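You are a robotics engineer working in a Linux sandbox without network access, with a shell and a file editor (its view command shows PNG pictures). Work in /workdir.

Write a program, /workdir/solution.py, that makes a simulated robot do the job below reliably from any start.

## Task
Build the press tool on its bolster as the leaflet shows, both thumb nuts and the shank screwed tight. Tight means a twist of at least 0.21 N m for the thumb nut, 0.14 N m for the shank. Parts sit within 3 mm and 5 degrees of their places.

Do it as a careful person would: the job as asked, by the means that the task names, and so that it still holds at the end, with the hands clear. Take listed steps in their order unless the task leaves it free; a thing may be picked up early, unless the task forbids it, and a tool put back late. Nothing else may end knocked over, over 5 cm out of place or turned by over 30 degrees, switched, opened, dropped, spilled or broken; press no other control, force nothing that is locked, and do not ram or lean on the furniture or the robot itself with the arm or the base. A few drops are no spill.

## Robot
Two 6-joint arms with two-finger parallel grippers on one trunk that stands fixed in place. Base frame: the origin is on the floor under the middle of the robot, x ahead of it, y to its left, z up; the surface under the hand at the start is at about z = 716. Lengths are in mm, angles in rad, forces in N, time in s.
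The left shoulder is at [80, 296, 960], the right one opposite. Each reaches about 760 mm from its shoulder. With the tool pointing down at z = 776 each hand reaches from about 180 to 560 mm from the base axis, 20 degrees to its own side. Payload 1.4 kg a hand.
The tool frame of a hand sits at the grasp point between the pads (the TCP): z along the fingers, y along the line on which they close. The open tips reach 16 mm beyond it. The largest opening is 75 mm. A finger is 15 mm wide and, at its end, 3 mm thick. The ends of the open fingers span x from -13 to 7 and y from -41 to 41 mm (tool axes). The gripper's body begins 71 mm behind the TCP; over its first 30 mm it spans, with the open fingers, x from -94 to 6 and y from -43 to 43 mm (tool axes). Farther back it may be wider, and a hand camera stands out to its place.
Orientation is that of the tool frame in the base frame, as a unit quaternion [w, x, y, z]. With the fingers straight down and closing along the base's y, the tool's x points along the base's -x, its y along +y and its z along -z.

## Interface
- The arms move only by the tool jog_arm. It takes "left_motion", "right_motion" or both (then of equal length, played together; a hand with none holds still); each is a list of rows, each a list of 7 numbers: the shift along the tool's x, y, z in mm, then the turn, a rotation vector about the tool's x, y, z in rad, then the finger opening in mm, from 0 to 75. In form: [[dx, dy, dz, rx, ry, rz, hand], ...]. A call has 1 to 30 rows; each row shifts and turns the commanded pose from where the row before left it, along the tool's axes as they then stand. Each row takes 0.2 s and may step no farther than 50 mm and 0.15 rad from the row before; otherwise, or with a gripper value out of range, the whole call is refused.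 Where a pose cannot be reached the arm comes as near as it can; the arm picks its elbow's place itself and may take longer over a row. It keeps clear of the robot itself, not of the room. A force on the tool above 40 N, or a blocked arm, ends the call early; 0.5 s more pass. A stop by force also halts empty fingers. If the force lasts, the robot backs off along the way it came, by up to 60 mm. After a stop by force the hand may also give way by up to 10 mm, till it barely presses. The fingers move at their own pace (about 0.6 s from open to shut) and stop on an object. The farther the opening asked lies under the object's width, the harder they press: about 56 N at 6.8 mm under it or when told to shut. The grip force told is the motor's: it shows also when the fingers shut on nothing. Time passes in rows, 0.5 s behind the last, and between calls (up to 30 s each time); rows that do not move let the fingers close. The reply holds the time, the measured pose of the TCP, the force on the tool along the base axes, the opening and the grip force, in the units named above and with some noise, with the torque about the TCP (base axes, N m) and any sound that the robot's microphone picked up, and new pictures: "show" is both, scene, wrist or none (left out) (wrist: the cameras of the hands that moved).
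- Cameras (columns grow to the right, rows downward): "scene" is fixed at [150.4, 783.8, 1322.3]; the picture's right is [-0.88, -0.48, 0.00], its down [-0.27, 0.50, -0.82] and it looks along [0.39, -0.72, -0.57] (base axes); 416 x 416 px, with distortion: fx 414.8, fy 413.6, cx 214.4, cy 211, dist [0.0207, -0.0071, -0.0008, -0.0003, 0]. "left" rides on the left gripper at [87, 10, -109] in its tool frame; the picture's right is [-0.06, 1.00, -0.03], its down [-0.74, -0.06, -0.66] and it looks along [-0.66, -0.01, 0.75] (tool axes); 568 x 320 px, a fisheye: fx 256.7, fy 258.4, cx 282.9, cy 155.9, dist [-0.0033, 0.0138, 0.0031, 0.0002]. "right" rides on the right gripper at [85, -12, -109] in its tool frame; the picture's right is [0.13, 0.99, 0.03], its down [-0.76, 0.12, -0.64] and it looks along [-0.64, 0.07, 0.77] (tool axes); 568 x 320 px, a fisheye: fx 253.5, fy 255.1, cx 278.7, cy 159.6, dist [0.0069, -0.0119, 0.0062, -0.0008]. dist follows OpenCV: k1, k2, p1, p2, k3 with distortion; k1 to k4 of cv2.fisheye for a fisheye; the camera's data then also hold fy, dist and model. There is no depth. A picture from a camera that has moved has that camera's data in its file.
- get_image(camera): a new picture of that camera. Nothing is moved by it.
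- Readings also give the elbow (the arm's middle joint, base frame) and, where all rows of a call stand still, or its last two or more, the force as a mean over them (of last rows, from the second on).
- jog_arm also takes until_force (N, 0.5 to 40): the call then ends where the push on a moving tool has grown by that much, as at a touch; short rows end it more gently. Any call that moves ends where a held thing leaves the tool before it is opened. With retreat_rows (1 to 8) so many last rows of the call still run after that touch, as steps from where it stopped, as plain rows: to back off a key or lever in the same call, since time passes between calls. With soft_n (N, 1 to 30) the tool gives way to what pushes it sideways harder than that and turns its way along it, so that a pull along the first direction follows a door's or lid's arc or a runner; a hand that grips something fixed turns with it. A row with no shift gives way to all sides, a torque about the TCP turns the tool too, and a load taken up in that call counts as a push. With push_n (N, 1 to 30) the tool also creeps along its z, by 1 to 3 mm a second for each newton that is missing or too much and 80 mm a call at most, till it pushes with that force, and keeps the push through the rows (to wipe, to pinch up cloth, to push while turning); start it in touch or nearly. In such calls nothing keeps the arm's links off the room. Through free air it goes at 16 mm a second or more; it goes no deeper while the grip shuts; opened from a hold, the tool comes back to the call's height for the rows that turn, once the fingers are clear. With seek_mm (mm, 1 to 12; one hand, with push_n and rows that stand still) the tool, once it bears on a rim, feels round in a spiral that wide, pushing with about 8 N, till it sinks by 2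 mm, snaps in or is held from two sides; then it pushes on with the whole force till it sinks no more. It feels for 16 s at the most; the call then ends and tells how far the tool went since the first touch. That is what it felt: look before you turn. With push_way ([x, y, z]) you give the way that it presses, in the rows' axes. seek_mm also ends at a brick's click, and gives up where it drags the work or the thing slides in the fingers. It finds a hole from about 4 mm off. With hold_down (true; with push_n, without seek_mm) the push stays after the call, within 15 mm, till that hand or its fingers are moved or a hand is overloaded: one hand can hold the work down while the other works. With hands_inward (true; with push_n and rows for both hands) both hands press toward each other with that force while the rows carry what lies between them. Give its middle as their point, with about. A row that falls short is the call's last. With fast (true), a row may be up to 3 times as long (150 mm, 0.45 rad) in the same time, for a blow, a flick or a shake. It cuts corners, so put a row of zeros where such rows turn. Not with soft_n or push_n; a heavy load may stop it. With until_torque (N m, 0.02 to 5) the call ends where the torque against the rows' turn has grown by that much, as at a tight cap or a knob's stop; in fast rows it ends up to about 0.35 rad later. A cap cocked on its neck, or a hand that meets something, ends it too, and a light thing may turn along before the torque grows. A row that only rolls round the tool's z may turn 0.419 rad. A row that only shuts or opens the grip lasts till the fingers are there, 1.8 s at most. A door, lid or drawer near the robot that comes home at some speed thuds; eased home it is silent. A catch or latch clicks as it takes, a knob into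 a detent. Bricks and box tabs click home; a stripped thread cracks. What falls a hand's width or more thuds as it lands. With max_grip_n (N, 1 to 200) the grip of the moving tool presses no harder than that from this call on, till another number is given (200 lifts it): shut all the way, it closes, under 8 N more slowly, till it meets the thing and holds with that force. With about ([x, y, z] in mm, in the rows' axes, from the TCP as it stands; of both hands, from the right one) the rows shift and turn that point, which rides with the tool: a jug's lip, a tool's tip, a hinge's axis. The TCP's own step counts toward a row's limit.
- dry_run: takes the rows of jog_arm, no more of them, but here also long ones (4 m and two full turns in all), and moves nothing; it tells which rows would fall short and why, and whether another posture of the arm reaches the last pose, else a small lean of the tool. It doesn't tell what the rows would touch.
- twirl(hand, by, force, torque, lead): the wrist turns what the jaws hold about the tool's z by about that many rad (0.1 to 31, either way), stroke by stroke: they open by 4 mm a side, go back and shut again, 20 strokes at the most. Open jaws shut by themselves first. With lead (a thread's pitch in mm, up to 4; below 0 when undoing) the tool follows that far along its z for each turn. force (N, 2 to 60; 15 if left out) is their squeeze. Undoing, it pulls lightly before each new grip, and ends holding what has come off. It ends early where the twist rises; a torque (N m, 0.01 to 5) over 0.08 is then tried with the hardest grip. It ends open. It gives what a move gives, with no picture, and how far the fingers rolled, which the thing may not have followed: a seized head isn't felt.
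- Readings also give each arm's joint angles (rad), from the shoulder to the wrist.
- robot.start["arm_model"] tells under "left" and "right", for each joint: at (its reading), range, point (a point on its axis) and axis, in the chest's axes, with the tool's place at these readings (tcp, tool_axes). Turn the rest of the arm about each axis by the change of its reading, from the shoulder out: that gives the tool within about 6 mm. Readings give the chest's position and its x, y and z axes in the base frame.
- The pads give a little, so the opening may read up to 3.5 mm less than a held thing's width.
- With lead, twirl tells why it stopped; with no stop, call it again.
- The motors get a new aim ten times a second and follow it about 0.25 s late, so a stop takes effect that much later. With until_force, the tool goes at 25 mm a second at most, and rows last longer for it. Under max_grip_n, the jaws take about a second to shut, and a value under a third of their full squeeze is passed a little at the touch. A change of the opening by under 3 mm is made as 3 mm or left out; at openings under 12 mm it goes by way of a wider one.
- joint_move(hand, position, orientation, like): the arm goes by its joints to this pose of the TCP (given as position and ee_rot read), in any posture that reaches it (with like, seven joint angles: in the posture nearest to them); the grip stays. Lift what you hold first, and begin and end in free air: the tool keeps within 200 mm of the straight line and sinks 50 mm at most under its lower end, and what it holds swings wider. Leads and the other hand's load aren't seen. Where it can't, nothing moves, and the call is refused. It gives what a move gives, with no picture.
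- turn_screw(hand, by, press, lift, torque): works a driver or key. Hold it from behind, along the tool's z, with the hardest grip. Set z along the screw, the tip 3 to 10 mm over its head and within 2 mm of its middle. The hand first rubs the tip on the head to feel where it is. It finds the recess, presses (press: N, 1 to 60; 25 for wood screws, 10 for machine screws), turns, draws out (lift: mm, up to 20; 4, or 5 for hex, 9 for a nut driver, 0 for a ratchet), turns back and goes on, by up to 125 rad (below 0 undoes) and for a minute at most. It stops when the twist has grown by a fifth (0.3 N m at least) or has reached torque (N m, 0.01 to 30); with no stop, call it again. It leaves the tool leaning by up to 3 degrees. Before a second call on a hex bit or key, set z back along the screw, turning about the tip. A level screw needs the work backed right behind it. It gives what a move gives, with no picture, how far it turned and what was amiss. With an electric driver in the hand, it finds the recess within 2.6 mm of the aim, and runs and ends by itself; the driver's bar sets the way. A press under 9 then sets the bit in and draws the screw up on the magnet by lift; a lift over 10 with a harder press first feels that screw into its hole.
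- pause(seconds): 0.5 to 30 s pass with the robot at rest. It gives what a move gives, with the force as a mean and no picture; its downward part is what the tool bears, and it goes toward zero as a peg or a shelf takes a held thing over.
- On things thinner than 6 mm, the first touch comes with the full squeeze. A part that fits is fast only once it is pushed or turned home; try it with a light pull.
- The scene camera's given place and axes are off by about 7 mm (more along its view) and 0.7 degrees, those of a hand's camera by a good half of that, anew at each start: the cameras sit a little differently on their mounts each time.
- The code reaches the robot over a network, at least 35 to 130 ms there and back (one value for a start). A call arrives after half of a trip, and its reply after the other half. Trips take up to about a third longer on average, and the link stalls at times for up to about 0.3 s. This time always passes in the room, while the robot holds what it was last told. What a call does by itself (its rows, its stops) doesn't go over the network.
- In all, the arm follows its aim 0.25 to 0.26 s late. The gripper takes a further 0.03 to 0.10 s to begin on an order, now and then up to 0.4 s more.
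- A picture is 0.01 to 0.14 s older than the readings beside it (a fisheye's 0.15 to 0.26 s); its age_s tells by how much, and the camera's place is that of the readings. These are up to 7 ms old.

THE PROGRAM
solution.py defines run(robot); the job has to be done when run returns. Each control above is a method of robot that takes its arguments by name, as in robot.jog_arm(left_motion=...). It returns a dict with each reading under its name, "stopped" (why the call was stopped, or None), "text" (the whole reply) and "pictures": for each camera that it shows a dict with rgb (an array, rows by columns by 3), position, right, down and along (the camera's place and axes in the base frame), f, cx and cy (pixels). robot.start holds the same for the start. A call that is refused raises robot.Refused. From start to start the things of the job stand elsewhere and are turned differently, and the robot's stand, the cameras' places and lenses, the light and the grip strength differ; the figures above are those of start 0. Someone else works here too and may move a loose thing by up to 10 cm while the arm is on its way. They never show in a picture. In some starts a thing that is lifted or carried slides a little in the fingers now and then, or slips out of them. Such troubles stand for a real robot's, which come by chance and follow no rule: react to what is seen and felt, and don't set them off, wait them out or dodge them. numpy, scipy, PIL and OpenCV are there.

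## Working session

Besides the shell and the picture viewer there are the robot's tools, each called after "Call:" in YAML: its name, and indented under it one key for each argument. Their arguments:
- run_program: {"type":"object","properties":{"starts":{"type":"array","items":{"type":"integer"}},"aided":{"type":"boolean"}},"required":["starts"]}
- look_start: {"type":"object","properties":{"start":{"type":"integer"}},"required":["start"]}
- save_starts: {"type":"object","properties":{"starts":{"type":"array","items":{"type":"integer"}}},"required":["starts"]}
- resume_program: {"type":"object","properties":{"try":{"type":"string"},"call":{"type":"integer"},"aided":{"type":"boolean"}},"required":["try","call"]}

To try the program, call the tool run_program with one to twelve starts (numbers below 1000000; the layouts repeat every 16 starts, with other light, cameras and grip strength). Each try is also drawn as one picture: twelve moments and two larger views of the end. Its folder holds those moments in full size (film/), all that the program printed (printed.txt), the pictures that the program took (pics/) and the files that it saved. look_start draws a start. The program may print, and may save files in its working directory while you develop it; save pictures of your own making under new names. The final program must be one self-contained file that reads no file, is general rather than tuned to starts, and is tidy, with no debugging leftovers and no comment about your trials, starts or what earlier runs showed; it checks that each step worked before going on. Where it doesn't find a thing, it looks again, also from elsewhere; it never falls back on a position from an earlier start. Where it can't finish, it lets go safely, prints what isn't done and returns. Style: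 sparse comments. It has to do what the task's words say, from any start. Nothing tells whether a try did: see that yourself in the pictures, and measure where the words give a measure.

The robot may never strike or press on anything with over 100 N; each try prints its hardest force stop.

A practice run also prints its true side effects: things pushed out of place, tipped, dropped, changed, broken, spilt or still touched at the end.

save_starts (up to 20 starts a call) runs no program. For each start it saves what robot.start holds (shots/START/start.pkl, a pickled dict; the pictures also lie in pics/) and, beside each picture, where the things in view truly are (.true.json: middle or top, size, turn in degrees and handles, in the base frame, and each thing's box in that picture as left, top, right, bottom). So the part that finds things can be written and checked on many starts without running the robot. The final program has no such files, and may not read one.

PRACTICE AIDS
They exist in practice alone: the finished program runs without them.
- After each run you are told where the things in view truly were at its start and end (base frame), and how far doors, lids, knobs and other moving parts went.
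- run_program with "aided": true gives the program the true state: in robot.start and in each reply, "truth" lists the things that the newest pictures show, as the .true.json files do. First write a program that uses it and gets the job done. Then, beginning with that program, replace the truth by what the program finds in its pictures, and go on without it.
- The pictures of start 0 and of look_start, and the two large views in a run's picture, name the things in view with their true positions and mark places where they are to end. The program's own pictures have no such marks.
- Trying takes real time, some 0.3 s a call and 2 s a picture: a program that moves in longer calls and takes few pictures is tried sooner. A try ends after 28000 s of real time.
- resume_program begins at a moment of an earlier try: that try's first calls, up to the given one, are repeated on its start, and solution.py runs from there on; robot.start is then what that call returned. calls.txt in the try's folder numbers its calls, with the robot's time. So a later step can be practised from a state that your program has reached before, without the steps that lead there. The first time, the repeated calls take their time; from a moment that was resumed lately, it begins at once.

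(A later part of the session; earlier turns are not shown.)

```bash
cd /workdir && cat src/a_geom.py src/b_view.py src/c_model.py src/d_calib.py
```

```text
"""Builds the press tool on its bolster with two soft arms and their hand cameras.

Lengths are in mm. The world frame is the base frame with the bench top at z = 0.
Knots in the bench top calibrate the arms; parts are found by fitting their outlines.
"""
import copy
import itertools
from collections import namedtuple
from functools import cached_property, partial

import cv2
import numpy as np
from numpy.linalg import inv, solve
from scipy import ndimage, sparse
from scipy.sparse.csgraph import connected_components, dijkstra
from scipy.spatial import ConvexHull, cKDTree

X, Y, Z = np.eye(3)


class Trouble(Exception):
    """A step did not work out."""


# ---------------------------------------------------------------- geometry

def norm(v):
    return np.sqrt((np.asarray(v) ** 2).sum(-1))


def unit(v):
    return v / (norm(v)[..., None] + 1e-12)


def cross(a, b):
    return a[..., [1, 2, 0]] * b[..., [2, 0, 1]] - a[..., [2, 0, 1]] * b[..., [1, 2, 0]]


def wrap(angle, period=2 * np.pi):
    return (angle + period / 2) % period - period / 2


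def rot(v):
    return cv2.Rodrigues(np.array(v, float))[0]


def rotvec(R):
    return cv2.Rodrigues(np.array(R[:3, :3], float))[0].ravel()


def quat_matrix(q):
    v = np.array(q[1:], float)
    return rot(unit(v) * 2 * np.arctan2(norm(v), q[0]))


def frame(p=(0, 0, 0), R=np.eye(3)):
    T = np.eye(4)
    T[:3, :3], T[:3, 3] = R, p
    return T


def carry(T, points):
    return np.asarray(points, float) @ T[:3, :3].T + T[:3, 3]


def nudged(T, shift=(0, 0, 0), turn=(0, 0, 0), about=None):
    """T turned about a point (its origin by default) and shifted, in world axes."""
    R = rot(turn)
    about = T[:3, 3] if about is None else about
    return frame(about + R @ (T[:3, 3] - about) + shift, R @ T[:3, :3])


def offset(A, B):
    """The shift and turn that nudge A onto B."""
    return np.concatenate([B[:3, 3] - A[:3, 3], rotvec(B[:3, :3] @ A[:3, :3].T)])


def heading(v):
    return np.arctan2(v[1], v[0])


def spokes(count, start=0.0):
    a = start + np.arange(count) * 2 * np.pi / count
    return np.stack([np.cos(a), np.sin(a), 0 * a], 1)


def segment(a, b, step):
    """Points along a line, and its direction at each."""
    a, b = np.array(a, float), np.array(b, float)
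    n = max(1, int(round(norm(b - a) / step)))
    return a + np.outer((np.arange(n) + 0.5) / n, b - a), np.tile(unit(b - a), (n, 1))


def corners(xs, ys, zs):
    return np.array(list(itertools.product(xs, ys, zs)), float)


class Solid:
    """A convex body."""

    def __init__(self, points, planes=None):
        self.points = np.asarray(points, float)
        self.planes = np.unique(ConvexHull(self.points).equations.round(6), axis=0) if planes is None else planes
        self.centre = (self.points.max(0) + self.points.min(0)) / 2
        self.radius = norm(self.points - self.centre).max()

    def at(self, T):
        normals = self.planes[:, :3] @ T[:3, :3].T
        return Solid(carry(T, self.points), np.column_stack([normals, self.planes[:, 3] - normals @ T[:3, 3]]))

    def distance(self, points):
        return (points @ self.planes[:, :3].T + self.planes[:, 3]).max(-1)

    def hides(self, eye, points, grow=0.0):
        """Which of the points lie behind or in the body as seen from eye."""
        room = grow - self.planes[:, :3] @ eye - self.planes[:, 3]
        rate = (points - eye) @ self.planes[:, :3].T + 1e-9
        t = room / rate
        return np.where(rate < 0, t, 0).max(-1) < np.where(rate > 0, t, 1).min(-1).clip(None, 1)


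# ---------------------------------------------------------------- pictures

def blur(image, sigma):
    return cv2.GaussianBlur(image, (0, 0), sigma)


class View:
    """A fisheye picture with the camera's pose T and the solids that block its sight."""

    def __init__(self, picture, T, blockers=(), white=1.0):
        self.rgb = (np.asarray(picture["rgb"]) / white).astype(np.float32)
        self.focal = np.array([picture["f"], picture["fy"]])
        self.middle = np.array([picture["cx"], picture["cy"]])
        self.lens = np.array(picture["dist"])[3::-1]
        self.T = T
        self.blockers = list(blockers)

    @property
    def eye(self):
        return self.T[:3, 3]

    def stretch(self, angle):
        return 1 + angle ** 2 * np.polyval(self.lens, angle ** 2)

    def pixels(self, points):
        p = (points - self.eye) @ self.T[:3, :3]
        r = norm(p[..., :2]) + 1e-9
        angle = np.arctan2(r, p[..., 2]).clip(0, 1.4)
        return p[..., :2] * (angle * self.stretch(angle) / r)[..., None] * self.focal + self.middle

    def on_level(self, pixels, z=0.0):
        p = (pixels - self.middle) / self.focal
        angle = norm(p)
        for _ in range(8):
            angle = norm(p) / self.stretch(angle)
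        rays = np.concatenate([unit(p) * np.sin(angle)[..., None], np.cos(angle)[..., None]], -1) @ self.T[:3, :3].T
        return self.eye + rays * ((z - self.eye[2]) / rays[..., 2])[..., None]

    def inside(self, pixels, margin=3):
        size = np.array(self.rgb.shape[1::-1])
        framed = ((pixels > margin) & (pixels < size - 1 - margin)).all(-1)
        return framed & (norm(pixels - self.middle) < size[0] / 2 - 10 - margin)

    def sees(self, points, others=()):
        seen = self.inside(self.pixels(points))
        rays = unit(points - self.eye)
        for solids, grow in ((self.blockers, 0.9), (others, 0.0)):
            if solids and seen.any():
                ways, radii = np.array([s.centre for s in solids]) - self.eye, np.array([s.radius for s in solids])
                near = (ways ** 2).sum(1) - (rays @ ways.T) ** 2 < (radii + 2) ** 2
                for k in np.flatnonzero(near[seen].any(0)):
                    seen &= ~solids[k].hides(self.eye, points, grow)
        return seen

    def sample(self, pixels, image=None):
        pixels = np.asarray(pixels, np.float32)
        return cv2.remap(self.rgb if image is None else image, pixels[..., 0], pixels[..., 1],
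                         cv2.INTER_CUBIC, borderMode=cv2.BORDER_REPLICATE)

    @cached_property
    def open_pixels(self):
        """1 where the picture shows the room rather than the hand or the lens's rim."""
        rows, cols = np.indices(self.rgb.shape[:2])
        mask = self.inside(np.dstack([cols, rows]), 1).astype(np.uint8)
        steps = np.linspace(0, 1, 5)[:, None, None, None]
        for solid in self.blockers:
            points = (solid.points[:, None] * steps + solid.points * (1 - steps)).reshape(-1, 3)
            cv2.fillConvexPoly(mask, cv2.convexHull(self.pixels(points).round().astype(np.int32)), 0)
        return cv2.erode(mask, np.ones((7, 7))).astype(np.float32)

    @cached_property
    def colours(self):
        hue, purity, light = cv2.split(cv2.cvtColor(blur(self.rgb, 0.8) + 3, cv2.COLOR_RGB2HSV))
        wood = (hue > 12) & (hue < 65) & (purity > 0.16) & (light > 30)
        light = light / np.median(np.append(light[wood], 120))
        usual = cv2.blur(purity * wood, (61, 61)) / (cv2.blur(wood.astype(np.float32), (61, 61)) + 1e-3)
        return {"wood": wood,
                "gold": wood & (purity > usual + 0.1),
                "grey": (purity < 0.15) & (light > 0.45),
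                "black": (purity < 0.25) & (light < 0.55),
                "red": ((hue < 18) | (hue > 345)) & (purity > 0.6),
                "blue": (abs(hue - 220) < 25) & (purity > 0.45),
                "green": (abs(hue - 135) < 40) & (purity > 0.28)}

    @cached_property
    def grain(self):
        """Edge strength from 0 to 1, as a vector at twice the angle of the edge's normal."""
        smooth, light = blur(self.rgb, 0.7), 8 * (norm(blur(self.rgb, 2)) + 30)[..., None]
        across, down = cv2.Sobel(smooth, -1, 1, 0) / light, cv2.Sobel(smooth, -1, 0, 1) / light
        doubled = np.dstack([(across ** 2 - down ** 2).sum(-1), 2 * (across * down).sum(-1)])
        return blur(doubled / (norm(doubled) + 0.04 ** 2)[..., None], 0.8)

    def without_edges(self, outlines):
        """A copy of the view that is blind to the edges along known outlines."""
        view = copy.copy(self)
        view.grain = self.grain.copy()
        for points, tangents in outlines:
            ends = np.stack([self.pixels(points + reach * tangents) for reach in (-1.5, 1.5)], 1)
            cv2.polylines(view.grain, list((16 * ends).round().astype(np.int32)), False, 0, 2, cv2.LINE_8, 4)
        return view

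    def shows(self, colour, pixels):
        return self.sample(pixels, self.colours[colour].astype(np.float32))

    def agreement(self, points, tangents, shifts):
        """How well an outline follows the picture's edges, summed over its points, for each shift."""
        if not len(points):
            return np.zeros(len(shifts))
        across, down = self.normals(points, tangents)[1].T
        doubled = np.column_stack([across ** 2 - down ** 2, 2 * across * down])
        return (self.sample(self.pixels(points + shifts[:, None]), self.grain) * doubled).sum((1, 2))

    def plan(self, corner, shape, z=0.0, step=1.0):
        """The picture laid onto a level grid (rows along x), and where that is valid."""
        coarse = np.indices((shape[0] // 4, shape[1] // 4)) * 4 + 1.5
        points = np.dstack([corner[0] + coarse[0] * step, corner[1] + coarse[1] * step, 0 * coarse[0] + z])
        pixels = cv2.resize(self.pixels(points).astype(np.float32), shape[::-1], interpolation=cv2.INTER_LINEAR)
        laid = self.sample(pixels, np.dstack([self.rgb, self.open_pixels]))
        return laid[..., :3].clip(0, 255), laid[..., 3] > 0.9

    def normals(self, points, tangents):
        pixels = self.pixels(points)
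        along = unit(self.pixels(points + 0.1 * tangents) - pixels)
        return pixels, along[..., ::-1] * [1, -1]

    def edges(self, pixels, normals, reach):
        """How far along each normal the likeliest edge lies, and how far to trust it."""
        steps = np.arange(-int(2 * reach) - 3, int(2 * reach) + 4) / 2
        line = pixels[:, None] + steps[:, None] * normals[:, None]
        aside = 0.6 * normals[:, None, ::-1] * [1, -1]
        colour = (self.sample(line + aside) + self.sample(line - aside)) / 2
        change = norm(colour[:, 4:] + colour[:, 3:-1] - colour[:, 1:-3] - colour[:, :-4]) / 1.5
        change /= norm(colour).mean(1, keepdims=True) + 30
        before, here, after = change[:, :-2], change[:, 1:-1], change[:, 2:]
        merit = np.sqrt(here) * ((here >= before) & (here > after)) * np.exp(-0.7 * (steps[3:-3] / reach) ** 2)
        best = np.arange(len(pixels)), merit.argmax(1)
        bend = np.maximum(2 * here[best] - before[best] - after[best], 1e-6)
        where = steps[3:-3][best[1]] + (0.25 * (after[best] - before[best]) / bend).clip(-0.5, 0.5)
        ahead, behind = norm(colour[:, 6:])[best], norm(colour[:, :-6])[best]
        glare = 0.33 * (ahead - behind) / (ahead + behind + 1)  # the bright side spills over the dark one
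        return where + glare, ((here[best] - 0.04) / 0.16).clip(0, 1) * (merit[best] > 0)


def fit_outlines(outlines, spread, reaches=(4, 3, 2, 1.5, 1.5)):
    """Fits parameters of zero mean and the given spread to the edges in pictures.

    outlines(x) lists (view, points, tangents, points as a function of x) for what is in sight at x.
    Returns x, its covariance and the share of the outline that lies on edges.
    """
    spread = np.array(spread, float)
    x = np.zeros(len(spread))
    prior = np.diag(spread ** -2)
    information, share = prior, 0.0
    for reach in reaches:
        slopes, misses, trusts = [], [], []
        for view, points, tangents, model in outlines(x):
            if len(points):
                pixels, normals = view.normals(points, tangents)
                miss, trust = view.edges(pixels, normals, reach)
                moved = view.pixels(np.array([model(x + d) for d in np.diag(spread * 1e-3)]))
                slopes.append(((moved - pixels) * normals).sum(-1).T / (spread * 1e-3))
                misses.append(miss)
                trusts.append(trust)
        if not slopes:
            return x, inv(prior), 0.0
        J, miss, trust = np.vstack(slopes), np.concatenate(misses), np.concatenate(trusts)
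        step = 0 * x
        for width in np.linspace(reach, 0.3 * reach, 5):
            weight = 2 * trust / (1 + ((miss - J @ step) / width) ** 2) ** 2
            information = (J.T * weight) @ J + prior
            step = solve(information, (J.T * weight) @ miss - prior @ x)
        x = x + step
        share = np.mean(np.minimum(2 * trust, 1) * (abs(miss - J @ step) < 0.8))
    return x, inv(information), share


# ---------------------------------------------------------------- the arm's model

JOINTS = [0, 1, 3, 4, 5, 6]
MIDWAY = np.array([0, 0.5, 1.5, 1.1, 1.57, 0])
FRICTION = np.array([7, 28, 17, 13, 14, 14]) * 1e-3  # how far a joint trails its command
STIFFNESS = np.array([80, 80, 80, 10, 10, 10]) * 1e3  # N mm / rad
BENCH_HEIGHT = 720.0
TIP = 15.5
WRIST = np.array([-44, 0, -166.3])
SHOULDER_OFFSET, UPPER_ARM, FOREARM, WRIST_LINK, STRAIGHT_ELBOW = 20.0, 264.0, 252.2, 74.0, 0.24

# Rows: joint offset, give under weight, give under drive, gear error, slack, base pose, flange pose, stretch.
ERROR_MEAN = 1e-3 * np.array([[0, 10, 0, 0, 0, 0], [0, 0, 1, 6.9, 3.2, 0], [-0.4, -1.9, -0.8, -1.1, -1.1, -1.1],
                              [0, 12, 7, 4, 3.5, -2], [2.2, 0, 0, 2.3, 2, 2.1], [0, 0, -3e3, 0, -17, 0],
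                              [0, 0, 0, 1.4, -2.9, 0], [-7, 0, 0, 0, 0, 0]])
ERROR_SPREAD = 1e-3 * np.array([[25, 20, 20, 50, 35, 50], [0.1, 1.5, 2.5, 3, 2.5, 0.1], [0.3] * 6, [3, 8, 8, 6, 5, 2],
                                [0.6] * 6, [10e3, 8e3, 12e3, 10, 10, 1], [3e3, 3e3, 5e3, 8, 8, 8], [16, 2, 2, 3, 4, 2]])

# A finger's outline as its camera sees it, with y counted from the pad.
FINGER_OUTLINE = np.array([[-40.8, 0, -34.3], [-8.3, 0, 14.5], [4.8, 0, 15.1], [7.3, 1.85, 12.0],
                           [7.3, 6.6, -14.8], [6.9, 19.2, -44.0], [8.5, 22.8, -57.3]])
FINGER = [[(x, y, TIP) for x in (-8.5, 6) for y in (0, 2.5)] + [(x, y, -15) for x in (-28, 7) for y in (0, 7)],
          [(x, y, -15) for x in (-28, 7) for y in (0, 7)]
          + [(7, 20, -44), (-48, 14, -44), *corners((-62, 8), (0, 23), (-58, -71))],
          corners((-94, -60), (0, 12), (-58, -71))]
FINGERS = {side: [Solid(np.array(points) * [1, side, 1]) for points in FINGER] for side in (1, -1)}


def camera_pose(picture):
    return frame(picture["position"], rot(rotvec(np.array([picture[k] for k in ("right", "down", "along")]).T)))


class ArmModel:
    """Where the tool is read to be, and where it truly is, for given motor angles."""

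    def __init__(self, side, start):
        given = start["arm_model"][side]
        chest = np.array(start["chest position"]) - BENCH_HEIGHT * Z
        self.side = side
        self.zero = np.array(given["at"])[JOINTS]
        self.limits = np.array(given["range"])[JOINTS].T
        self.pivots = np.array(given["point"])[JOINTS] + chest
        self.axes = unit(np.array(given["axis"])[JOINTS])
        self.home = frame(given["tcp"] + chest, rot(rotvec(np.array(given["tool_axes"]).T)))
        self.mount = inv(self.home) @ frame(-BENCH_HEIGHT * Z) @ camera_pose(start["pictures"][side])
        self.base = self.pivots[0] * [1, 1, 0]
        self.error = ERROR_MEAN.copy()
        self.error_cov = np.diag(ERROR_SPREAD.ravel() ** 2)
        self.bias = np.zeros(6)
        self.white = np.ones(3)
        eye = self.mount[:3, 3]
        self.housing = [Solid(corners((-94, 10), (-43, 43), (-66, -101))),
                        Solid(corners((-90, -10), (-34, 34), (-101, -200)))]
        self.camera = [Solid(corners((-14, 14), (-14, 14), (-28, 0))).at(self.mount),
                       Solid(corners((-12, eye[0] + 8), (eye[1] - 8, eye[1] + 8), (eye[2] - 22, eye[2] - 3)))]

    def chain(self, q):
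        """The tool's pose as read, its Jacobian and the joints' places."""
        R, t = np.eye(3), np.zeros(3)
        axes, pivots = np.empty((2, 6, 3))
        for i, (axis, pivot, angle) in enumerate(zip(self.axes, self.pivots, q - self.zero)):
            axes[i], pivots[i] = R @ axis, R @ pivot + t
            R = R @ rot(axis * angle)
            t = pivots[i] - R @ pivot
        T = frame(t, R) @ self.home
        return T, np.vstack([cross(axes, T[:3, 3] - pivots).T, axes.T]), pivots

    def weight(self, q):
        """The torque that the arm's own weight puts on each joint, in N m."""
        T, J, pivots = self.chain(q)
        centres = np.vstack([(pivots[1:4] + pivots[2:5]) / 2, pivots[5] + 30 * T[:3, 2]])
        borne = np.array([1.5, 1.0, 0.5, 1.1]) * (np.array([1, 2, 3, 5]) >= np.arange(6)[:, None])
        levers = borne @ centres - borne.sum(1)[:, None] * pivots
        return 9.81e-3 * (cross(levers, -Z) * J[3:].T).sum(1)

    def error_terms(self, q, lead):
        weight = self.weight(q)
        slack = np.tanh((weight - 1e-3 * STIFFNESS * lead) / 0.12)
        return np.array([np.ones(6), weight, lead / FRICTION, q - MIDWAY, slack])

    def true_pose(self, q, lead=0.0, slopes=False):
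        """The tool's true pose; lead is how far the joints' commands are ahead of them."""
        terms = self.error_terms(q, lead)
        T, J, pivots = self.chain(q + (self.error[:5] * terms).sum(0))
        base, flange, stretch = self.error[5:]
        by_stretch = np.kron(np.eye(6, 3), (T[:3, 3] - self.base - 300 * X)[:2])
        T = nudged(T, base[:3] + by_stretch[:3] @ stretch, base[3:], pivots[0]) @ frame(flange[:3], rot(flange[3:]))
        if not slopes:
            return nudged(T, self.bias[:3], self.bias[3:])
        by_base = np.eye(6)
        by_base[:3, 3:] = cross(np.eye(3), T[:3, 3] - pivots[0]).T
        return T, np.hstack([*(J * term for term in terms), by_base, np.kron(np.eye(2), T[:3, :3]), by_stretch])

    def postures(self, T):
        """Rough joint angles for any number of tool poses, in closed form."""
        T = nudged(np.eye(4), -self.error[5, :3], -self.error[5, 3:], self.pivots[0]) @ T
        wrist = T[..., :3, :3] @ (WRIST - self.error[6, :3]) + T[..., :3, 3] - self.base
        out, way = unit(wrist * [1, 1, 0]), self.axes[0, 2]
        across = np.einsum("...i,...ij->j...", cross(Z, out), T[..., :3, :3])
        pitch = np.arctan2((out * T[..., :3, 2]).sum(-1), T[..., 2, 2]) % (2 * np.pi)
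        span = (wrist[..., 2] - self.pivots[1, 2] + 1j * (norm(wrist[..., :2]) - SHOULDER_OFFSET)
                - WRIST_LINK * np.exp(1j * pitch))
        bend = np.arccos(((abs(span) ** 2 - UPPER_ARM ** 2 - FOREARM ** 2) / (2 * UPPER_ARM * FOREARM)).clip(-1, 1))
        shoulder, elbow = np.angle(span / (UPPER_ARM + FOREARM * np.exp(1j * bend))), bend + STRAIGHT_ELBOW
        return np.stack([way * np.arctan2(out[..., 1], out[..., 0]), shoulder, elbow, pitch - shoulder - elbow,
                         np.arccos(way * across[2].clip(-1, 1)), way * np.arctan2(*across[:2])], -1) - self.error[0]

    def solve(self, T, lead=0.0):
        """Motor angles that truly put the tool at T."""
        q, scale = self.postures(T), np.array([1, 1, 1, 250, 250, 250])
        for _ in range(15):
            q[2] = max(q[2], STRAIGHT_ELBOW + 0.1)
            miss, J = offset(self.true_pose(q, lead), T) * scale, self.chain(q)[1] * scale[:, None]
            if norm(miss) < 0.05:
                return q
            q += solve(J.T @ J + 4 * np.eye(6), J.T @ miss).clip(-0.3, 0.3)
        raise Trouble(f"the {self.side} arm cannot reach that far")

    def leeway(self, q):
        """How far the nearest joint is from its limit, or the elbow from nearly straight."""
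        return np.minimum(np.minimum(q - self.limits[0], self.limits[1] - q).min(-1), q[..., 2] - STRAIGHT_ELBOW - 0.22)

    def hand(self, gap):
        return [solid.at(frame(side * gap / 2 * Y)) for side in (1, -1) for solid in FINGERS[side]] + self.housing

    def fit_mount(self, pictures):
        """Corrects the camera's place and colour cast by the fingers in (picture, opening) pairs."""
        def outline(gap, x):
            ends = [(FINGER_OUTLINE + (gap + 0.6 + x[6]) / 2 * Y) * [1, side, 1] for side in (1, -1)]
            lines = [segment(a, b, 2.2) for e in ends for a, b in list(zip(e, e[1:]))[0 if gap > 30 else 2:]]
            points, tangents = (np.vstack(column) for column in zip(*lines))
            return carry(nudged(np.eye(4), x[:3], x[3:6], self.mount[:3, 3]), points), tangents

        views = [(View(picture, self.mount), gap) for picture, gap in pictures]
        x, _, share = fit_outlines(
            lambda x: [(view, *outline(gap, x), lambda y, gap=gap: outline(gap, y)[0]) for view, gap in views],
            [4, 3, 4, 0.005, 0.005, 0.005, 0.3], (14, 10, 7, 5, 3, 2, 2, 1.5))
        if share > 0.55:
            self.mount = inv(nudged(np.eye(4), x[:3], x[3:6], self.mount[:3, 3])) @ self.mount
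        face = corners([7], (-12, -9, 9, 12), (-40, -45, -50))
        grey = np.median([view.sample(view.pixels(face + np.sign(face) * gap / 2 * Y)[None])
                          for view, gap in ((View(p, self.mount), gap) for p, gap in pictures)], (1, 2)).sum(0)
        self.white = grey / grey.mean()
        return share > 0.55


# ---------------------------------------------------------------- calibration on the bench's knots

PLAN_CORNER, PLAN_SHAPE = np.array([60, -700]), (840, 1440)
WOBBLE = np.array([0.6, 0.6, 0.5, 0.002, 0.002, 0.002])  # what the arm's model leaves unexplained


def find_knots(view):
    """Pixels of small dark spots with plain wood all round."""
    rgb, valid = view.plan(PLAN_CORNER, PLAN_SHAPE)
    log = np.log(rgb + 6)
    light = log[..., :2].mean(-1)
    smooth, warmth = blur(light, 1.8), blur(log[..., 0] - log[..., 2], 2)
    spot = blur(light, 4.5) - smooth
    valid = cv2.erode(valid.astype(np.uint8), np.ones((23, 23)), borderValue=0) > 0
    rows, cols = np.nonzero((spot == cv2.dilate(spot, np.ones((9, 9)))) & (spot > 0.014) & (spot < 0.25) & valid)
    ring = (9 * spokes(24)).round().astype(int)
    found = []
    for i, j in zip(rows, cols):
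        around = i + ring[:, 0], j + ring[:, 1]
        ray = np.array([*(PLAN_CORNER + [i, j]), 0]) - view.eye
        if (np.ptp(smooth[around]) > min(0.3, 7 * spot[i, j]) or smooth[around].min() < smooth[i, j] + 0.015
                or warmth[around].min() < 0.12 or np.ptp(warmth[around]) > 0.2
                or norm(ray) > 560 or -ray[2] < 0.4 * norm(ray)):
            continue
        s = spot[i - 1:i + 2, j - 1:j + 2]
        twist = (s[0, 2] + s[2, 0] - s[0, 0] - s[2, 2]) / 4
        bend = np.array([[2 * s[1, 1] - s[0, 1] - s[2, 1], twist], [twist, 2 * s[1, 1] - s[1, 0] - s[1, 2]]])
        weak, strong = np.linalg.eigvalsh(bend)
        if weak > strong / 4.5:
            shift = solve(bend, [s[2, 1] - s[0, 1], s[1, 2] - s[1, 0]]) / 2
            found.append([*(PLAN_CORNER + [i, j] + shift), 0])
    return view.pixels(np.array(found).reshape(-1, 3))


def match_spots(a, b):
    """Index pairs of the spots that two roughly aligned plans have in common."""
    i, j = np.nonzero(norm(a[:, None] - b) < 55)
    if len(i) < 8:
        return []
    best = []
    for angle, scale in itertools.product(np.linspace(-0.13, 0.13, 11), np.linspace(0.91, 1.09, 7)):
        shifts = b[j] - scale * (a[i] - a[i].mean(0)) @ rot(angle * Z)[:2, :2]
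        agree = max(cKDTree(shifts).query_ball_point(shifts, 3.5), key=len)
        best = max(best, agree, key=len)
    i, j = i[best], j[best]
    for tolerance in (4, 3, 2, 1.5):
        H = cv2.findHomography(a[i], b[j], cv2.RANSAC, tolerance)[0] if len(i) >= 7 else None
        if H is None:
            return []
        miss, nearest = cKDTree(b).query(cv2.perspectiveTransform(a[None], H)[0])
        i = np.flatnonzero(miss < tolerance)
        j = nearest[i]
    return list(zip(i, j)) if len(i) >= 10 else []


class Shot(View):
    """A hand camera's picture with the arm's state when it was taken."""

    def __init__(self, picture, arm, q, lead, gap):
        super().__init__(picture, None, white=arm.white)
        self.arm, self.q, self.lead, self.gap = arm, q, lead, gap
        self.wobble = arm.bias.copy()
        self.settle()

    @cached_property
    def knots(self):
        return find_knots(self)

    def settle(self):
        T, self.slopes = self.arm.true_pose(self.q, self.lead, slopes=True)
        self.tool = nudged(T, self.wobble[:3], self.wobble[3:])
        self.T = self.tool @ self.arm.mount
        self.blockers = [solid.at(self.tool) for solid in self.arm.hand(self.gap)]

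    def move(self, motion):
        self.wobble = offset(self.arm.true_pose(self.q, self.lead, slopes=True)[0], motion @ self.tool)
        self.arm.bias = self.wobble.copy()
        self.settle()

    def sightings(self, which, marks, width):
        """Weighted pixel misses of knots, and their slopes by the tool's pose and by the marks."""
        marks = np.column_stack([marks, np.zeros(len(marks))])
        pixels = self.pixels(marks)
        miss = self.knots[which] - pixels
        weight = (3 / (1 + (norm(miss) / width) ** 2))[:, None]
        by_mark = np.stack([(self.pixels(marks + 0.01 * e) - pixels) * 100 * weight for e in np.eye(3)], -1)
        by_pose = np.concatenate([-by_mark, cross(by_mark, (marks - self.tool[:3, 3])[:, None])], -1)
        return (miss * weight).ravel(), by_pose.reshape(-1, 6), by_mark[..., :2]


def adjust(shots, links, rounds, width):
    """Bundle adjustment of the arms' errors and the linked knots; returns the knots' places."""
    arms = list(dict.fromkeys(shot.arm for shot in shots))
    places = np.vstack([shot.on_level(shot.knots)[:, :2] for shot in shots])
    graph = sparse.coo_matrix((np.ones(len(links)), np.array(links).T), (len(places),) * 2)
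    label = connected_components(graph, directed=False)[1]
    kept = np.flatnonzero(np.bincount(label) >= 2)
    marks = np.array([np.median(places[label == k], 0) for k in kept])
    labels = np.split(label, np.cumsum([len(shot.knots) for shot in shots])[:-1])
    n = ERROR_MEAN.size
    spread = np.concatenate([ERROR_SPREAD.ravel()] * len(arms) + [WOBBLE] * len(shots) + [np.full(marks.size, 50)])
    first_shot, first_mark = n * len(arms), len(spread) - marks.size
    for narrow in np.geomspace(width, 0.6, rounds):
        state = np.concatenate([(arm.error - ERROR_MEAN).ravel() for arm in arms]
                               + [shot.wobble for shot in shots] + [np.zeros(marks.size)])
        H, g = np.diag(spread ** -2), -state / spread ** 2
        for k, (shot, seen) in enumerate(zip(shots, labels)):
            which = np.flatnonzero(np.isin(seen, kept))
            index = np.searchsorted(kept, seen[which])
            miss, by_pose, by_mark = shot.sightings(which, marks[index], narrow)
            J = np.zeros((len(miss), len(spread)))
            J[:, n * arms.index(shot.arm):][:, :n] = by_pose @ shot.slopes
            J[:, first_shot + 6 * k:][:, :6] = by_pose
            for row, m in enumerate(index):
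                J[2 * row:2 * row + 2, first_mark + 2 * m:][:, :2] = by_mark[row]
            H, g = H + J.T @ J, g + J.T @ miss
        step = solve(H, g)
        marks += step[first_mark:].reshape(-1, 2)
        for k, arm in enumerate(arms):
            arm.error += step[n * k:][:n].reshape(-1, 6)
        for k, shot in enumerate(shots):
            shot.wobble += step[first_shot + 6 * k:][:6]
            shot.settle()
    covariance = inv(H[:first_mark, :first_mark])
    for k, arm in enumerate(arms):
        arm.error_cov = covariance[n * k:, n * k:][:n, :n]
    return marks


def calibrate(shots):
    """Calibrates the arms on their pictures; returns the map of knots."""
    first = np.cumsum([0] + [len(shot.knots) for shot in shots])
    places = [shot.on_level(shot.knots)[:, :2].copy() for shot in shots]
    links = [(first[a] + i, first[b] + j) for a in range(len(shots)) for b in range(a)
             for i, j in match_spots(places[a], places[b])]
    if len(links) < 30:
        raise Trouble("the bench shows too few marks to calibrate on")
    adjust(shots, links, 12, 25)
    places = [shot.on_level(shot.knots)[:, :2].copy() for shot in shots]
    links += [(first[a] + i, first[b] + j) for a in range(len(shots)) for b in range(a)
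              if shots[a].arm is not shots[b].arm for i, j in match_spots(places[a], places[b])]
    marks = adjust(shots, links, 8, 25)
    for radius in (3, 2, 1.5):
        tree = cKDTree(np.vstack([shot.on_level(shot.knots) for shot in shots]))
        marks = adjust(shots, sorted(tree.query_pairs(radius)), 4, radius)
    return marks


def locate(shot, marks, slack=1.0):
    """Refines a shot's pose on the map of knots; unless slack is raised, its arm's model learns from it."""
    arm = shot.arm
    own = np.diag((WOBBLE * slack) ** 2)
    prior = inv(shot.slopes @ arm.error_cov @ shot.slopes.T + own)
    tree, which = cKDTree(marks), []
    for radius in (7, 5, 3, 2, 1.5, 1.5):
        gap, nearest = tree.query(shot.on_level(shot.knots)[:, :2])
        which = np.flatnonzero(gap < radius)
        miss, J, _ = shot.sightings(which, marks[nearest[which]], 0.4 * radius)
        shot.wobble += solve(J.T @ J + prior, J.T @ miss - prior @ shot.wobble)
        shot.settle()
    if slack == 1 and len(which) >= 6:
        gain = arm.error_cov @ shot.slopes.T @ prior
        learnt = gain @ shot.wobble
        arm.error += learnt.reshape(-1, 6)
        arm.error_cov = arm.error_cov - gain @ (inv(prior) - inv(J.T @ J + prior)) @ gain.T
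        shot.wobble -= shot.slopes @ learnt
    arm.bias = shot.wobble.copy()
    return len(which)
```

```bash
cd /workdir && cat src/e_parts.py src/f_bench.py
```

```text
# ---------------------------------------------------------------- the parts

def row(*items):
    """(x, diameter, bottom, top) items, mirrored along a plate's middle line."""
    return [(side * x, 0, *rest) for x, *rest in items for side in ((1, -1) if x else (1,))]


# Sizes hold for a set of size 1. The first block or round is the piece that has the colour.
Kind = namedtuple("Kind", "count colour blocks rounds bores bevel", defaults=[0.0])
DOWEL_X, PILLAR_X, PUNCH_X = 38, 68, 19
RACK_SLOTS = [("dowel", -78), ("dowel", -26), ("pillar", 26), ("pillar", 78)]
RACK_ROW, RACK_FLOOR = 28, 4
KINDS = {
    "bolster": Kind(1, "grey", [(184, 90, 0, 22)], [], row((PILLAR_X, 16.4, 4, 22), (DOWEL_X, 10.4, 4, 22))),
    "punch plate": Kind(1, "blue", [(176, 48, 0, 14)], row((DOWEL_X, 7.8, 14, 48)),
                        row((PILLAR_X, 23.6, 0, 14), (PUNCH_X, 8.2, 0, 14), (0, 12.2, 0, 14)), 0.8),
    "die plate": Kind(1, "grey", [(104, 48, 0, 14)], [],
                      row((DOWEL_X, 10.6, 0, 14), (PUNCH_X, 8.5, 0, 14), (0, 12.5, 0, 14))),
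    "stripper plate": Kind(1, "red", [(104, 48, 0, 10)], [],
                           row((DOWEL_X, 10.6, 0, 10), (PUNCH_X, 9.5, 0, 10), (0, 13.5, 0, 10))),
    "head plate": Kind(1, "black", [(100, 48, 0, 12)], [], row((DOWEL_X, 8.9, 0, 12), (0, 10.1, 0, 12))),
    "spring": Kind(2, "green", [], row((0, 27, 0, 44)), row((0, 18.8, 0, 43)), 1.5),
    "bush": Kind(2, "gold", [], row((0, 23, 4, 24), (0, 30, 0, 4)), row((0, 16.2, 0, 24)), 0.7),
    "spacer": Kind(2, "gold", [], row((0, 22, 0, 10)), row((0, 10.6, 0, 10)), 0.8),
    "thumb nut": Kind(2, "grey", [], row((0, 27.5, 0, 15.5)), row((0, 9.4, 0, 15.5)), 0.8),
    "thin punch": Kind(2, "black", [], row((0, 13.8, 38, 48), (0, 7.8, 0, 38)), []),
    "thick punch": Kind(1, "black", [], row((0, 17.8, 38, 48), (0, 11.8, 0, 38)), []),
    "shank": Kind(1, "grey", [], row((0, 24, 9, 53.5), (0, 9.8, 0, 9)), [], 0.7),
    "dowel": Kind(2, "grey", [], row((0, 9.8, 0, 58)), [], 1.0),
    "pillar": Kind(2, "grey", [], row((0, 15.8, 0, 100)), [], 1.0),
    "rack": Kind(1, "wood", [(204, 100, 0, 24)], [],
                 [(x, side * RACK_ROW, bore, RACK_FLOOR, 24)
                  for side, bores in ((1, (12, 10, 14, 10)), (-1, (12, 12, 18, 18)))
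                  for (_, x), bore in zip(RACK_SLOTS, bores)]),
}


class Shape:
    """A part's form, standing on z = 0, made of blocks (length, width, bottom, top) and
    of rounds and bores (x, y, diameter, bottom, top)."""

    def __init__(self, kind, size):
        self.blocks = np.reshape(kind.blocks, (-1, 4)) * size
        self.rounds = np.reshape(kind.rounds, (-1, 5)) * size
        self.bores = np.reshape(kind.bores, (-1, 5)) * size
        self.solids, lines, skin = [], [], []
        for length, width, *levels in self.blocks:
            ends = corners((-length / 2, length / 2), (-width / 2, width / 2), levels)
            self.solids.append(Solid(ends))
            lines += [segment(a, b, 4) for a, b in itertools.combinations(ends, 2) if (a != b).sum() == 1]
            skin.append(corners(*(np.linspace(-a / 2, a / 2, int(a / 5)) for a in (length, width)), levels[1:]))
        for x, y, diameter, *levels in self.rounds:
            rim = spokes(16) * diameter / 2 + [x, y, 0]
            self.solids.append(Solid(np.vstack([rim + z * Z for z in levels])))
            skin += [rim + z * Z for z in np.linspace(*levels, int(np.ptp(levels) / 7 + 2))]
        circles = [(x, y, diameter, z) for x, y, diameter, *levels in self.bores for z in levels]
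        bevel, inset = kind.bevel, 0.5 if len(self.bores) == 1 else 1.0
        for x, y, diameter, bottom, top in self.rounds:
            circles += [(x, y, diameter - bevel, bottom + bevel / 2),
                        (x, y, diameter - 2 * inset * bevel, top - (1 - inset) * bevel)]
        for x, y, diameter, z in circles:
            out = spokes(int(8 + diameter))
            lines.append((out * diameter / 2 + [x, y, z], cross(Z, out)))
        self.points, self.tangents = (np.vstack(column) for column in zip(*lines))
        self.skin = np.vstack(skin + [self.points] * len(self.blocks))
        self.height = self.points[:, 2].max()
        self.round = not len(self.blocks)
        self.width = self.rounds[0, 2] if self.round else self.blocks[0, 1]
        self.volume = (sum(length * width * (top - bottom) for length, width, bottom, top in self.blocks)
                       + sum(sign * np.pi / 4 * diameter ** 2 * (top - bottom)
                             for sign, items in ((1, self.rounds), (-1, self.bores)) for *_, diameter, bottom, top in items))

    def outline(self, eye):
        """Points on the edges that show from eye, and their directions."""
        lines = [(self.points, self.tangents)]
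        for x, y, diameter, bottom, top in self.rounds:
            to_eye = eye[:2] - [x, y]
            for sign in (1, -1):
                side = spokes(1, heading(to_eye) + sign * np.arccos(min(1, diameter / 2 / norm(to_eye))))[0]
                lines.append(segment(*(side * diameter / 2 + [x, y, z] for z in (bottom, top)), 3.5))
        points, tangents = (np.vstack(column) for column in zip(*lines))
        shown = ~np.any([solid.hides(eye, points + 0.8 * unit(eye - points), -0.05) for solid in self.solids], 0)
        return points[shown], tangents[shown]

    @cached_property
    def rests(self):
        """The poses in which it can lie on the bench: upright, on its side and upside down."""
        hull = Solid(np.vstack([solid.points for solid in self.solids]))
        sides = hull.planes[abs(hull.planes[:, 2]) < 0.5]
        side = sides[np.argmax(sides[:, :3] @ hull.centre + sides[:, 3]), :3]
        down = np.array([norm(side[:2]), 0, side[2]]) if self.round else side
        turns = np.eye(3), rot(unit(cross(down, -Z)) * np.arccos(-down[2])), rot(np.pi * X)
        return [frame([*-(R @ hull.centre)[:2], -(hull.points @ R[2]).min()], R) for R in turns]


class Part:
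    def __init__(self, name, shape, T):
        self.name, self.shape, self.colour = name, shape, KINDS[name].colour
        self.put(T)

    def put(self, T):
        self.T = T
        self.solids = [solid.at(T) for solid in self.shape.solids]
        self.skin = carry(T, self.shape.skin)
        self.centre = carry(T, self.shape.height / 2 * Z)

    def at(self, T):
        return Part(self.name, self.shape, T)

    def distance(self, points):
        return np.min([solid.distance(points) for solid in self.solids], 0)

    def gap_to(self, other):
        if norm(self.centre - other.centre) > 240:
            return np.inf
        return min(self.distance(other.skin).min(), other.distance(self.skin).min())

    def outline(self, view, others):
        points, tangents = self.shape.outline(carry(inv(self.T), view.eye))
        points, tangents = carry(self.T, points), tangents @ self.T[:3, :3].T
        seen = view.sees(points + 0.8 * unit(view.eye - points), [s for p in others if p is not self for s in p.solids])
        return points[seen], tangents[seen]

    def rims(self, view, others):
        """The outline without the edges that run along the part's axis."""
        points, tangents = self.outline(view, others)
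        across = abs(tangents @ self.T[:3, 2]) < 0.9
        return points[across], tangents[across]

    def tint(self, view, others):
        """The share of its coloured piece that shows in that colour."""
        solid = self.solids[0]
        points = self.skin[abs(solid.distance(self.skin)) < 0.5] * 0.92 + 0.08 * solid.centre
        seen = view.sees(points + 2.5 * unit(view.eye - points), [s for p in others if p is not self for s in p.solids])
        return view.shows(self.colour, view.pixels(points[seen])[None]).mean() if seen.sum() > 3 else 0.0

    def coloured(self, points):
        """Which of the points, seen from above, are on its coloured top; and that top's height."""
        level = self.solids[0].points[:, 2].max() - 1.5
        local = carry(inv(self.T), points * [1, 1, 0] + level * Z)
        on_top = self.shape.solids[0].distance(local) < 0
        for x, y, diameter, *_ in self.shape.bores:
            on_top &= norm(local[..., :2] - [x, y]) > diameter / 2
        return on_top, level


def move_all(parts, motion):
    for part in parts:
        part.put(motion @ part.T)


def joint_outline(parts, view, others):
    return [np.vstack(column) for column in zip(*(part.outline(view, {*parts, *others}) for part in parts))]


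def best_shift(parts, views, others, radius, step=2.0):
    """The level shift within radius at which parts agree best with the pictures, and how well."""
    steps = np.arange(-int(radius / step), int(radius / step) + 1) * step
    shifts, total, count = corners(steps, steps, [0]), np.zeros(len(steps) ** 2), 10
    for view in views:
        points, tangents = joint_outline(parts, view, others)
        total, count = total + view.agreement(points, tangents, shifts), count + len(points)
    best = np.argmax(total - 0.7 * norm(shifts))
    return total[best] / count, shifts[best]


def fit_pose(parts, views, others, spread, axes=None, reaches=(3, 2, 1.5, 1.5)):
    """Moves parts as one onto the pictures' edges; spread is for shifts, turns (along axes) and size.

    Returns the correction, its covariance and the share of the outline that fits.
    """
    axes = frame(parts[0].T[:3, 3]) if axes is None else axes
    poses = [part.T for part in parts]

    def motion(x):
        return axes @ frame(x[:3], rot(x[3:6])) @ inv(axes)

    def outlines(x):
        for part, T in zip(parts, poses):
            part.put(motion(x) @ T)
        for view in views:
            points, tangents = joint_outline(parts, view, others)
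            local = carry(inv(motion(x) @ axes), points)
            model = partial(lambda local, y: carry(motion(y) @ axes, local * (1 + y[6])), local)
            yield view, model(x), tangents, model

    x, covariance, share = fit_outlines(outlines, np.maximum(np.append(spread, 0)[:7], 1e-5), reaches)
    for part, T in zip(parts, poses):
        part.put(motion(x) @ T)
    return x, covariance, share


# ---------------------------------------------------------------- what is on the bench

CELL = 3.0
CELLS = np.dstack(np.meshgrid(np.arange(90, 870, CELL), np.arange(-690, 690, CELL), [0], indexing="ij"))
ON_BENCH = [2, 2, 0, 0, 0, 0.06]
LEAFLET_LEAN = 0.44


def poll(shots, colour, points):
    """The share of the pictures that show a colour at each point."""
    votes, voices = 0.0, 0.03
    for shot in shots:
        pixels, rays = shot.pixels(points), shot.eye - points
        weight = shot.sample(pixels, shot.open_pixels) * (norm(rays) < 620) * abs(rays[..., 2]) * 250 ** 2 / norm(rays) ** 3
        votes, voices = votes + weight * shot.shows(colour, pixels), voices + weight
    return (votes / voices).astype(np.float32)


def likeness(part, shots, yaws):
    """For each yaw and cell, how far the colours suggest that the part lies there."""
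    steps = np.arange(-int(norm(part.skin[:, :2]).max() / CELL) - 5, 0) * CELL
    steps = np.concatenate([steps, [0], -steps[::-1]])
    around = corners(steps, steps, [0]).reshape(len(steps), -1, 3)
    votes = poll(shots, part.colour, CELLS + part.coloured(around)[1] * Z)
    shadow = Solid(np.vstack([part.solids[0].points * [1, 1, 0] + z * Z for z in (-1, 1)]))
    maps = []
    for yaw in yaws:
        inner, outer = part.coloured(around @ rot(yaw * Z))[0], abs(shadow.distance(around @ rot(yaw * Z)) - 11) < 4
        maps.append(cv2.filter2D(votes, -1, inner / max(inner.sum(), 1) - outer / outer.sum()))
    return np.array(maps)


def peaks(heights, count, least):
    rows, cols = np.nonzero((heights == cv2.dilate(heights, np.ones((9, 9)))) & (heights > least))
    return sorted(zip(rows, cols), key=lambda cell: -heights[cell])[:count]


def nearest_views(shots, point, count=6):
    framing = [shot for shot in shots if shot.sees(point + 15 * spokes(4)).any() and norm(shot.eye - point) < 620]
    return sorted(framing, key=lambda shot: norm(shot.eye - point))[:count]


class Bench:
    """The knots, the leaflet and the parts, as far as they are known."""

    def __init__(self, shots):
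        self.marks = calibrate(shots)
        self.parts, self.built = [], []
        self.resize(0.97)
        self.leaflet = self.find_leaflet(shots)
        top = ndimage.binary_fill_holes(ndimage.binary_closing(poll(shots, "wood", CELLS) > 0.5, np.ones((35, 35))))
        self.margin = ndimage.distance_transform_edt(top) * CELL
        plates = [part for name in list(KINDS)[:5] for _, part in self.candidates(name, shots, [0])[:1]]
        fits = [fit_pose([part], nearest_views(shots, part.centre, 8), [], ON_BENCH + [0.04], reaches=(4, 3, 2, 1.5, 1.5))
                for part in plates]
        self.resize(self.size * (1 + np.median([x[6] for x, _, share in fits if share > 0.7] or [0])))

    def resize(self, size):
        self.size = size
        self.shapes = {name: Shape(kind, size) for name, kind in KINDS.items()}

    def new(self, name, T):
        return Part(name, self.shapes[name], T)

    def named(self, name):
        return [part for part in self.parts if part.name == name]

    def missing(self):
        return [name for name, kind in KINDS.items() if len(self.named(name)) < kind.count]

    def find_leaflet(self, shots):
        """A wedge behind the straight edge where bench wood meets leaning paper."""
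        paper, wood = poll(shots, "grey", CELLS), poll(shots, "wood", CELLS)
        shape = Shape(Kind(1, "grey", [(40, 330, 0, 2)], [], []), 1.0).solids[0]
        steps = np.arange(-60, 61) * CELL
        around = corners(steps, steps, [1]).reshape(len(steps), -1, 3)
        best = -1.0, None
        for yaw in np.arange(-0.6, 0.6, 0.025):
            behind, before = (shape.distance(around @ rot(yaw * Z) + d * X) < 0 for d in (-20, 20))
            merit = (cv2.filter2D(paper - wood, -1, behind / behind.sum(), borderType=cv2.BORDER_CONSTANT)
                     + cv2.filter2D(wood, -1, before / before.sum(), borderType=cv2.BORDER_CONSTANT)) - CELLS[..., 0] / 2000
            if merit.max() > best[0]:
                best = merit.max(), frame(CELLS.reshape(-1, 3)[merit.argmax()], rot(yaw * Z))
        face = best[1] @ frame(R=rot(LEAFLET_LEAN * Y))
        across = np.arange(-360, 361, CELL)
        strip = carry(face, corners([0], across, range(6, 40, 3))).reshape(len(across), -1, 3)
        gain = np.cumsum((poll(shots, "grey", strip) - poll(shots, "wood", strip) * 0.7 - 0.1).mean(1))
        ends = across[gain[across < -165].argmin()] - 8, across[across > 165][gain[across > 165].argmax()] + 8
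        return Solid(np.vstack([carry(face, corners([-3], ends, (0, 340))), carry(best[1], corners([190], ends, [0]))]))

    def evidence(self, part, views):
        """How surely pictures show the part where it is thought to be; None if it is out of sight."""
        others = [p for p in self.parts if p is not part]
        grid = corners(*(np.linspace(a.min(), a.max(), 12)[1:-1] for a in part.solids[0].points.T[:2]), [0])
        on_top, level = part.coloured(grid)
        spots, votes = grid[on_top] + level * Z, []
        for view in views:
            seen = view.sees(spots, [solid for p in others for solid in p.solids])
            if seen.sum() > 0.4 * len(seen):
                votes.append(view.shows(part.colour, view.pixels(spots[seen])[None]).mean())
        return best_shift([part], views, others, 0)[0] * min(1.0, 0.3 + np.mean(votes)) if votes else None

    def settle(self, parts, views, radius, turns=(0,)):
        """Moves parts as one to where they show best, within radius and by one of the turns."""
        others = [p for p in self.parts if p not in parts]
        motions = [nudged(np.eye(4), turn=turn * Z, about=parts[0].centre) for turn in turns]
        tried = [best_shift([p.at(motion @ p.T) for p in parts], views, others, radius) for motion in motions]
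        k = np.argmax([merit for merit, _ in tried])
        move_all(parts, frame(tried[k][1]) @ motions[k])
        return fit_pose(parts, views, others, ON_BENCH)[2]

    def group(self, part):
        """The part with all that moves along with it, the carrier first."""
        racks = [[rack] + [p for p in self.parts if p.shape.round and rack.distance(p.T[:3, 3]) < 0]
                 for rack in self.named("rack")]
        return next(list(parts) for parts in (self.built, *racks, [part]) if part in parts)

    def align(self, shot, parts, spread):
        """Moves the shot so that it shows the parts where they are thought to be; returns how well they fit."""
        before = parts[0].T
        x, _, share = fit_pose(parts, [shot], self.parts, spread)
        motion = before @ inv(parts[0].T)
        move_all(parts, motion)
        if share > 0.4:
            shot.move(motion)
        note("  align", len(parts), x[:6] * [1, 1, 1, 1e3, 1e3, 1e3], share)
        return share

    def register(self, shot, slack=1.0):
        """Finds where a picture was taken from, by the knots and the large parts around."""
        count = locate(shot, self.marks, slack)
        note("  look", count, shot.wobble * [1, 1, 1, 1e3, 1e3, 1e3])
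        large = [p for p in self.parts if not p.shape.round and p is not shot.arm.held and norm(p.centre - shot.eye) < 400]
        if large:
            large.sort(key=lambda p: norm(p.centre - shot.tool[:3, 3]))
            if self.align(shot, large, WOBBLE * (1 if count >= 5 else 2)) < 0.6 and count < 6:
                merit, shift = best_shift(large, [shot], self.parts, 16)
                note("!! coarse", merit, shift)
                if merit > 0.25:
                    shot.move(frame(-shift))
                    self.align(shot, large, 4 * WOBBLE)
        return shot

    def candidates(self, name, shots, rests):
        """(evidence, part) for the places where such a part may lie, the likeliest first."""
        shape, found = self.shapes[name], []
        for rest in (shape.rests[k] for k in rests):
            on_end = abs(rest[2, 2]) > 0.9
            yaws = [0.0] if shape.round and on_end else np.arange(0, np.pi * (2 - on_end), 0.2 if shape.round else 0.06)
            turns = [0] if len(yaws) == 1 else [-0.03, 0, 0.03] if on_end else np.add.outer([0, np.pi], [-0.1, 0, 0.1]).ravel()
            maps = likeness(self.new(name, rest), shots, yaws)
            for cell in peaks(maps.max(0) * (self.margin > 0), 2 * KINDS[name].count + 3, 0.25):
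                part = self.new(name, frame(CELLS[cell], rot(yaws[maps[:, cell[0], cell[1]].argmax()] * Z)) @ rest)
                views = nearest_views(shots, part.centre)
                if views and self.vacant(part):
                    self.settle([part], views, 6, turns)
                    found.append((self.evidence(part, views) or 0.0, part))
        return sorted(found, key=lambda entry: -entry[0])

    def vacant(self, part):
        return self.leaflet.distance(part.centre) > 0 and all(part.gap_to(other) > -2 for other in self.parts)

    def find_rack(self, shots):
        """The rack shows by the bright tops of the pins that stand in it."""
        slots = [(name, np.array([x, -RACK_ROW, RACK_FLOOR]) * self.size) for name, x in RACK_SLOTS]
        tops = {name: cv2.dilate(likeness(self.new(name, frame(p * Z)), shots, [0.0])[0], np.ones((3, 3)))
                for name, p in slots[1:3]}
        yaws = np.arange(0, 2 * np.pi, 0.04)
        maps = np.array([sum(np.roll(tops[name].clip(0, 0.6), -(rot(yaw * Z) @ p / CELL).round().astype(int)[:2], (0, 1))
                             for name, p in slots) for yaw in yaws])
        for cell in peaks(maps.max(0) * (self.margin > 20), 4, 0.5):
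            T = frame(CELLS[cell], rot(yaws[maps[:, cell[0], cell[1]].argmax()] * Z))
            parts = [self.new("rack", T)] + [self.new(name, T @ frame(p)) for name, p in slots]
            if self.settle(parts, nearest_views(shots, T[:3, 3] + 40 * Z, 8), 6, (-0.04, 0, 0.04)) > 0.55:
                self.parts += parts
                return

    def find(self, shots, any_face=False):
        """Adds the missing parts that the shots show."""
        if "rack" in self.missing():
            self.find_rack(shots)
        for large in (True, False):
            found = [entry for name in self.missing() if name != "rack" and self.shapes[name].round != large
                     for entry in self.candidates(name, shots, range(3) if any_face else [int(name == "shank")])]
            for evidence, part in sorted(found, key=lambda entry: -entry[0]):
                ok = evidence > 0.15 and part.name in self.missing() and self.vacant(part)
                note("cand", part.name, round(evidence, 2), part.centre.round(), ok, self.vacant(part))
                if ok:
                    self.parts.append(part)
```

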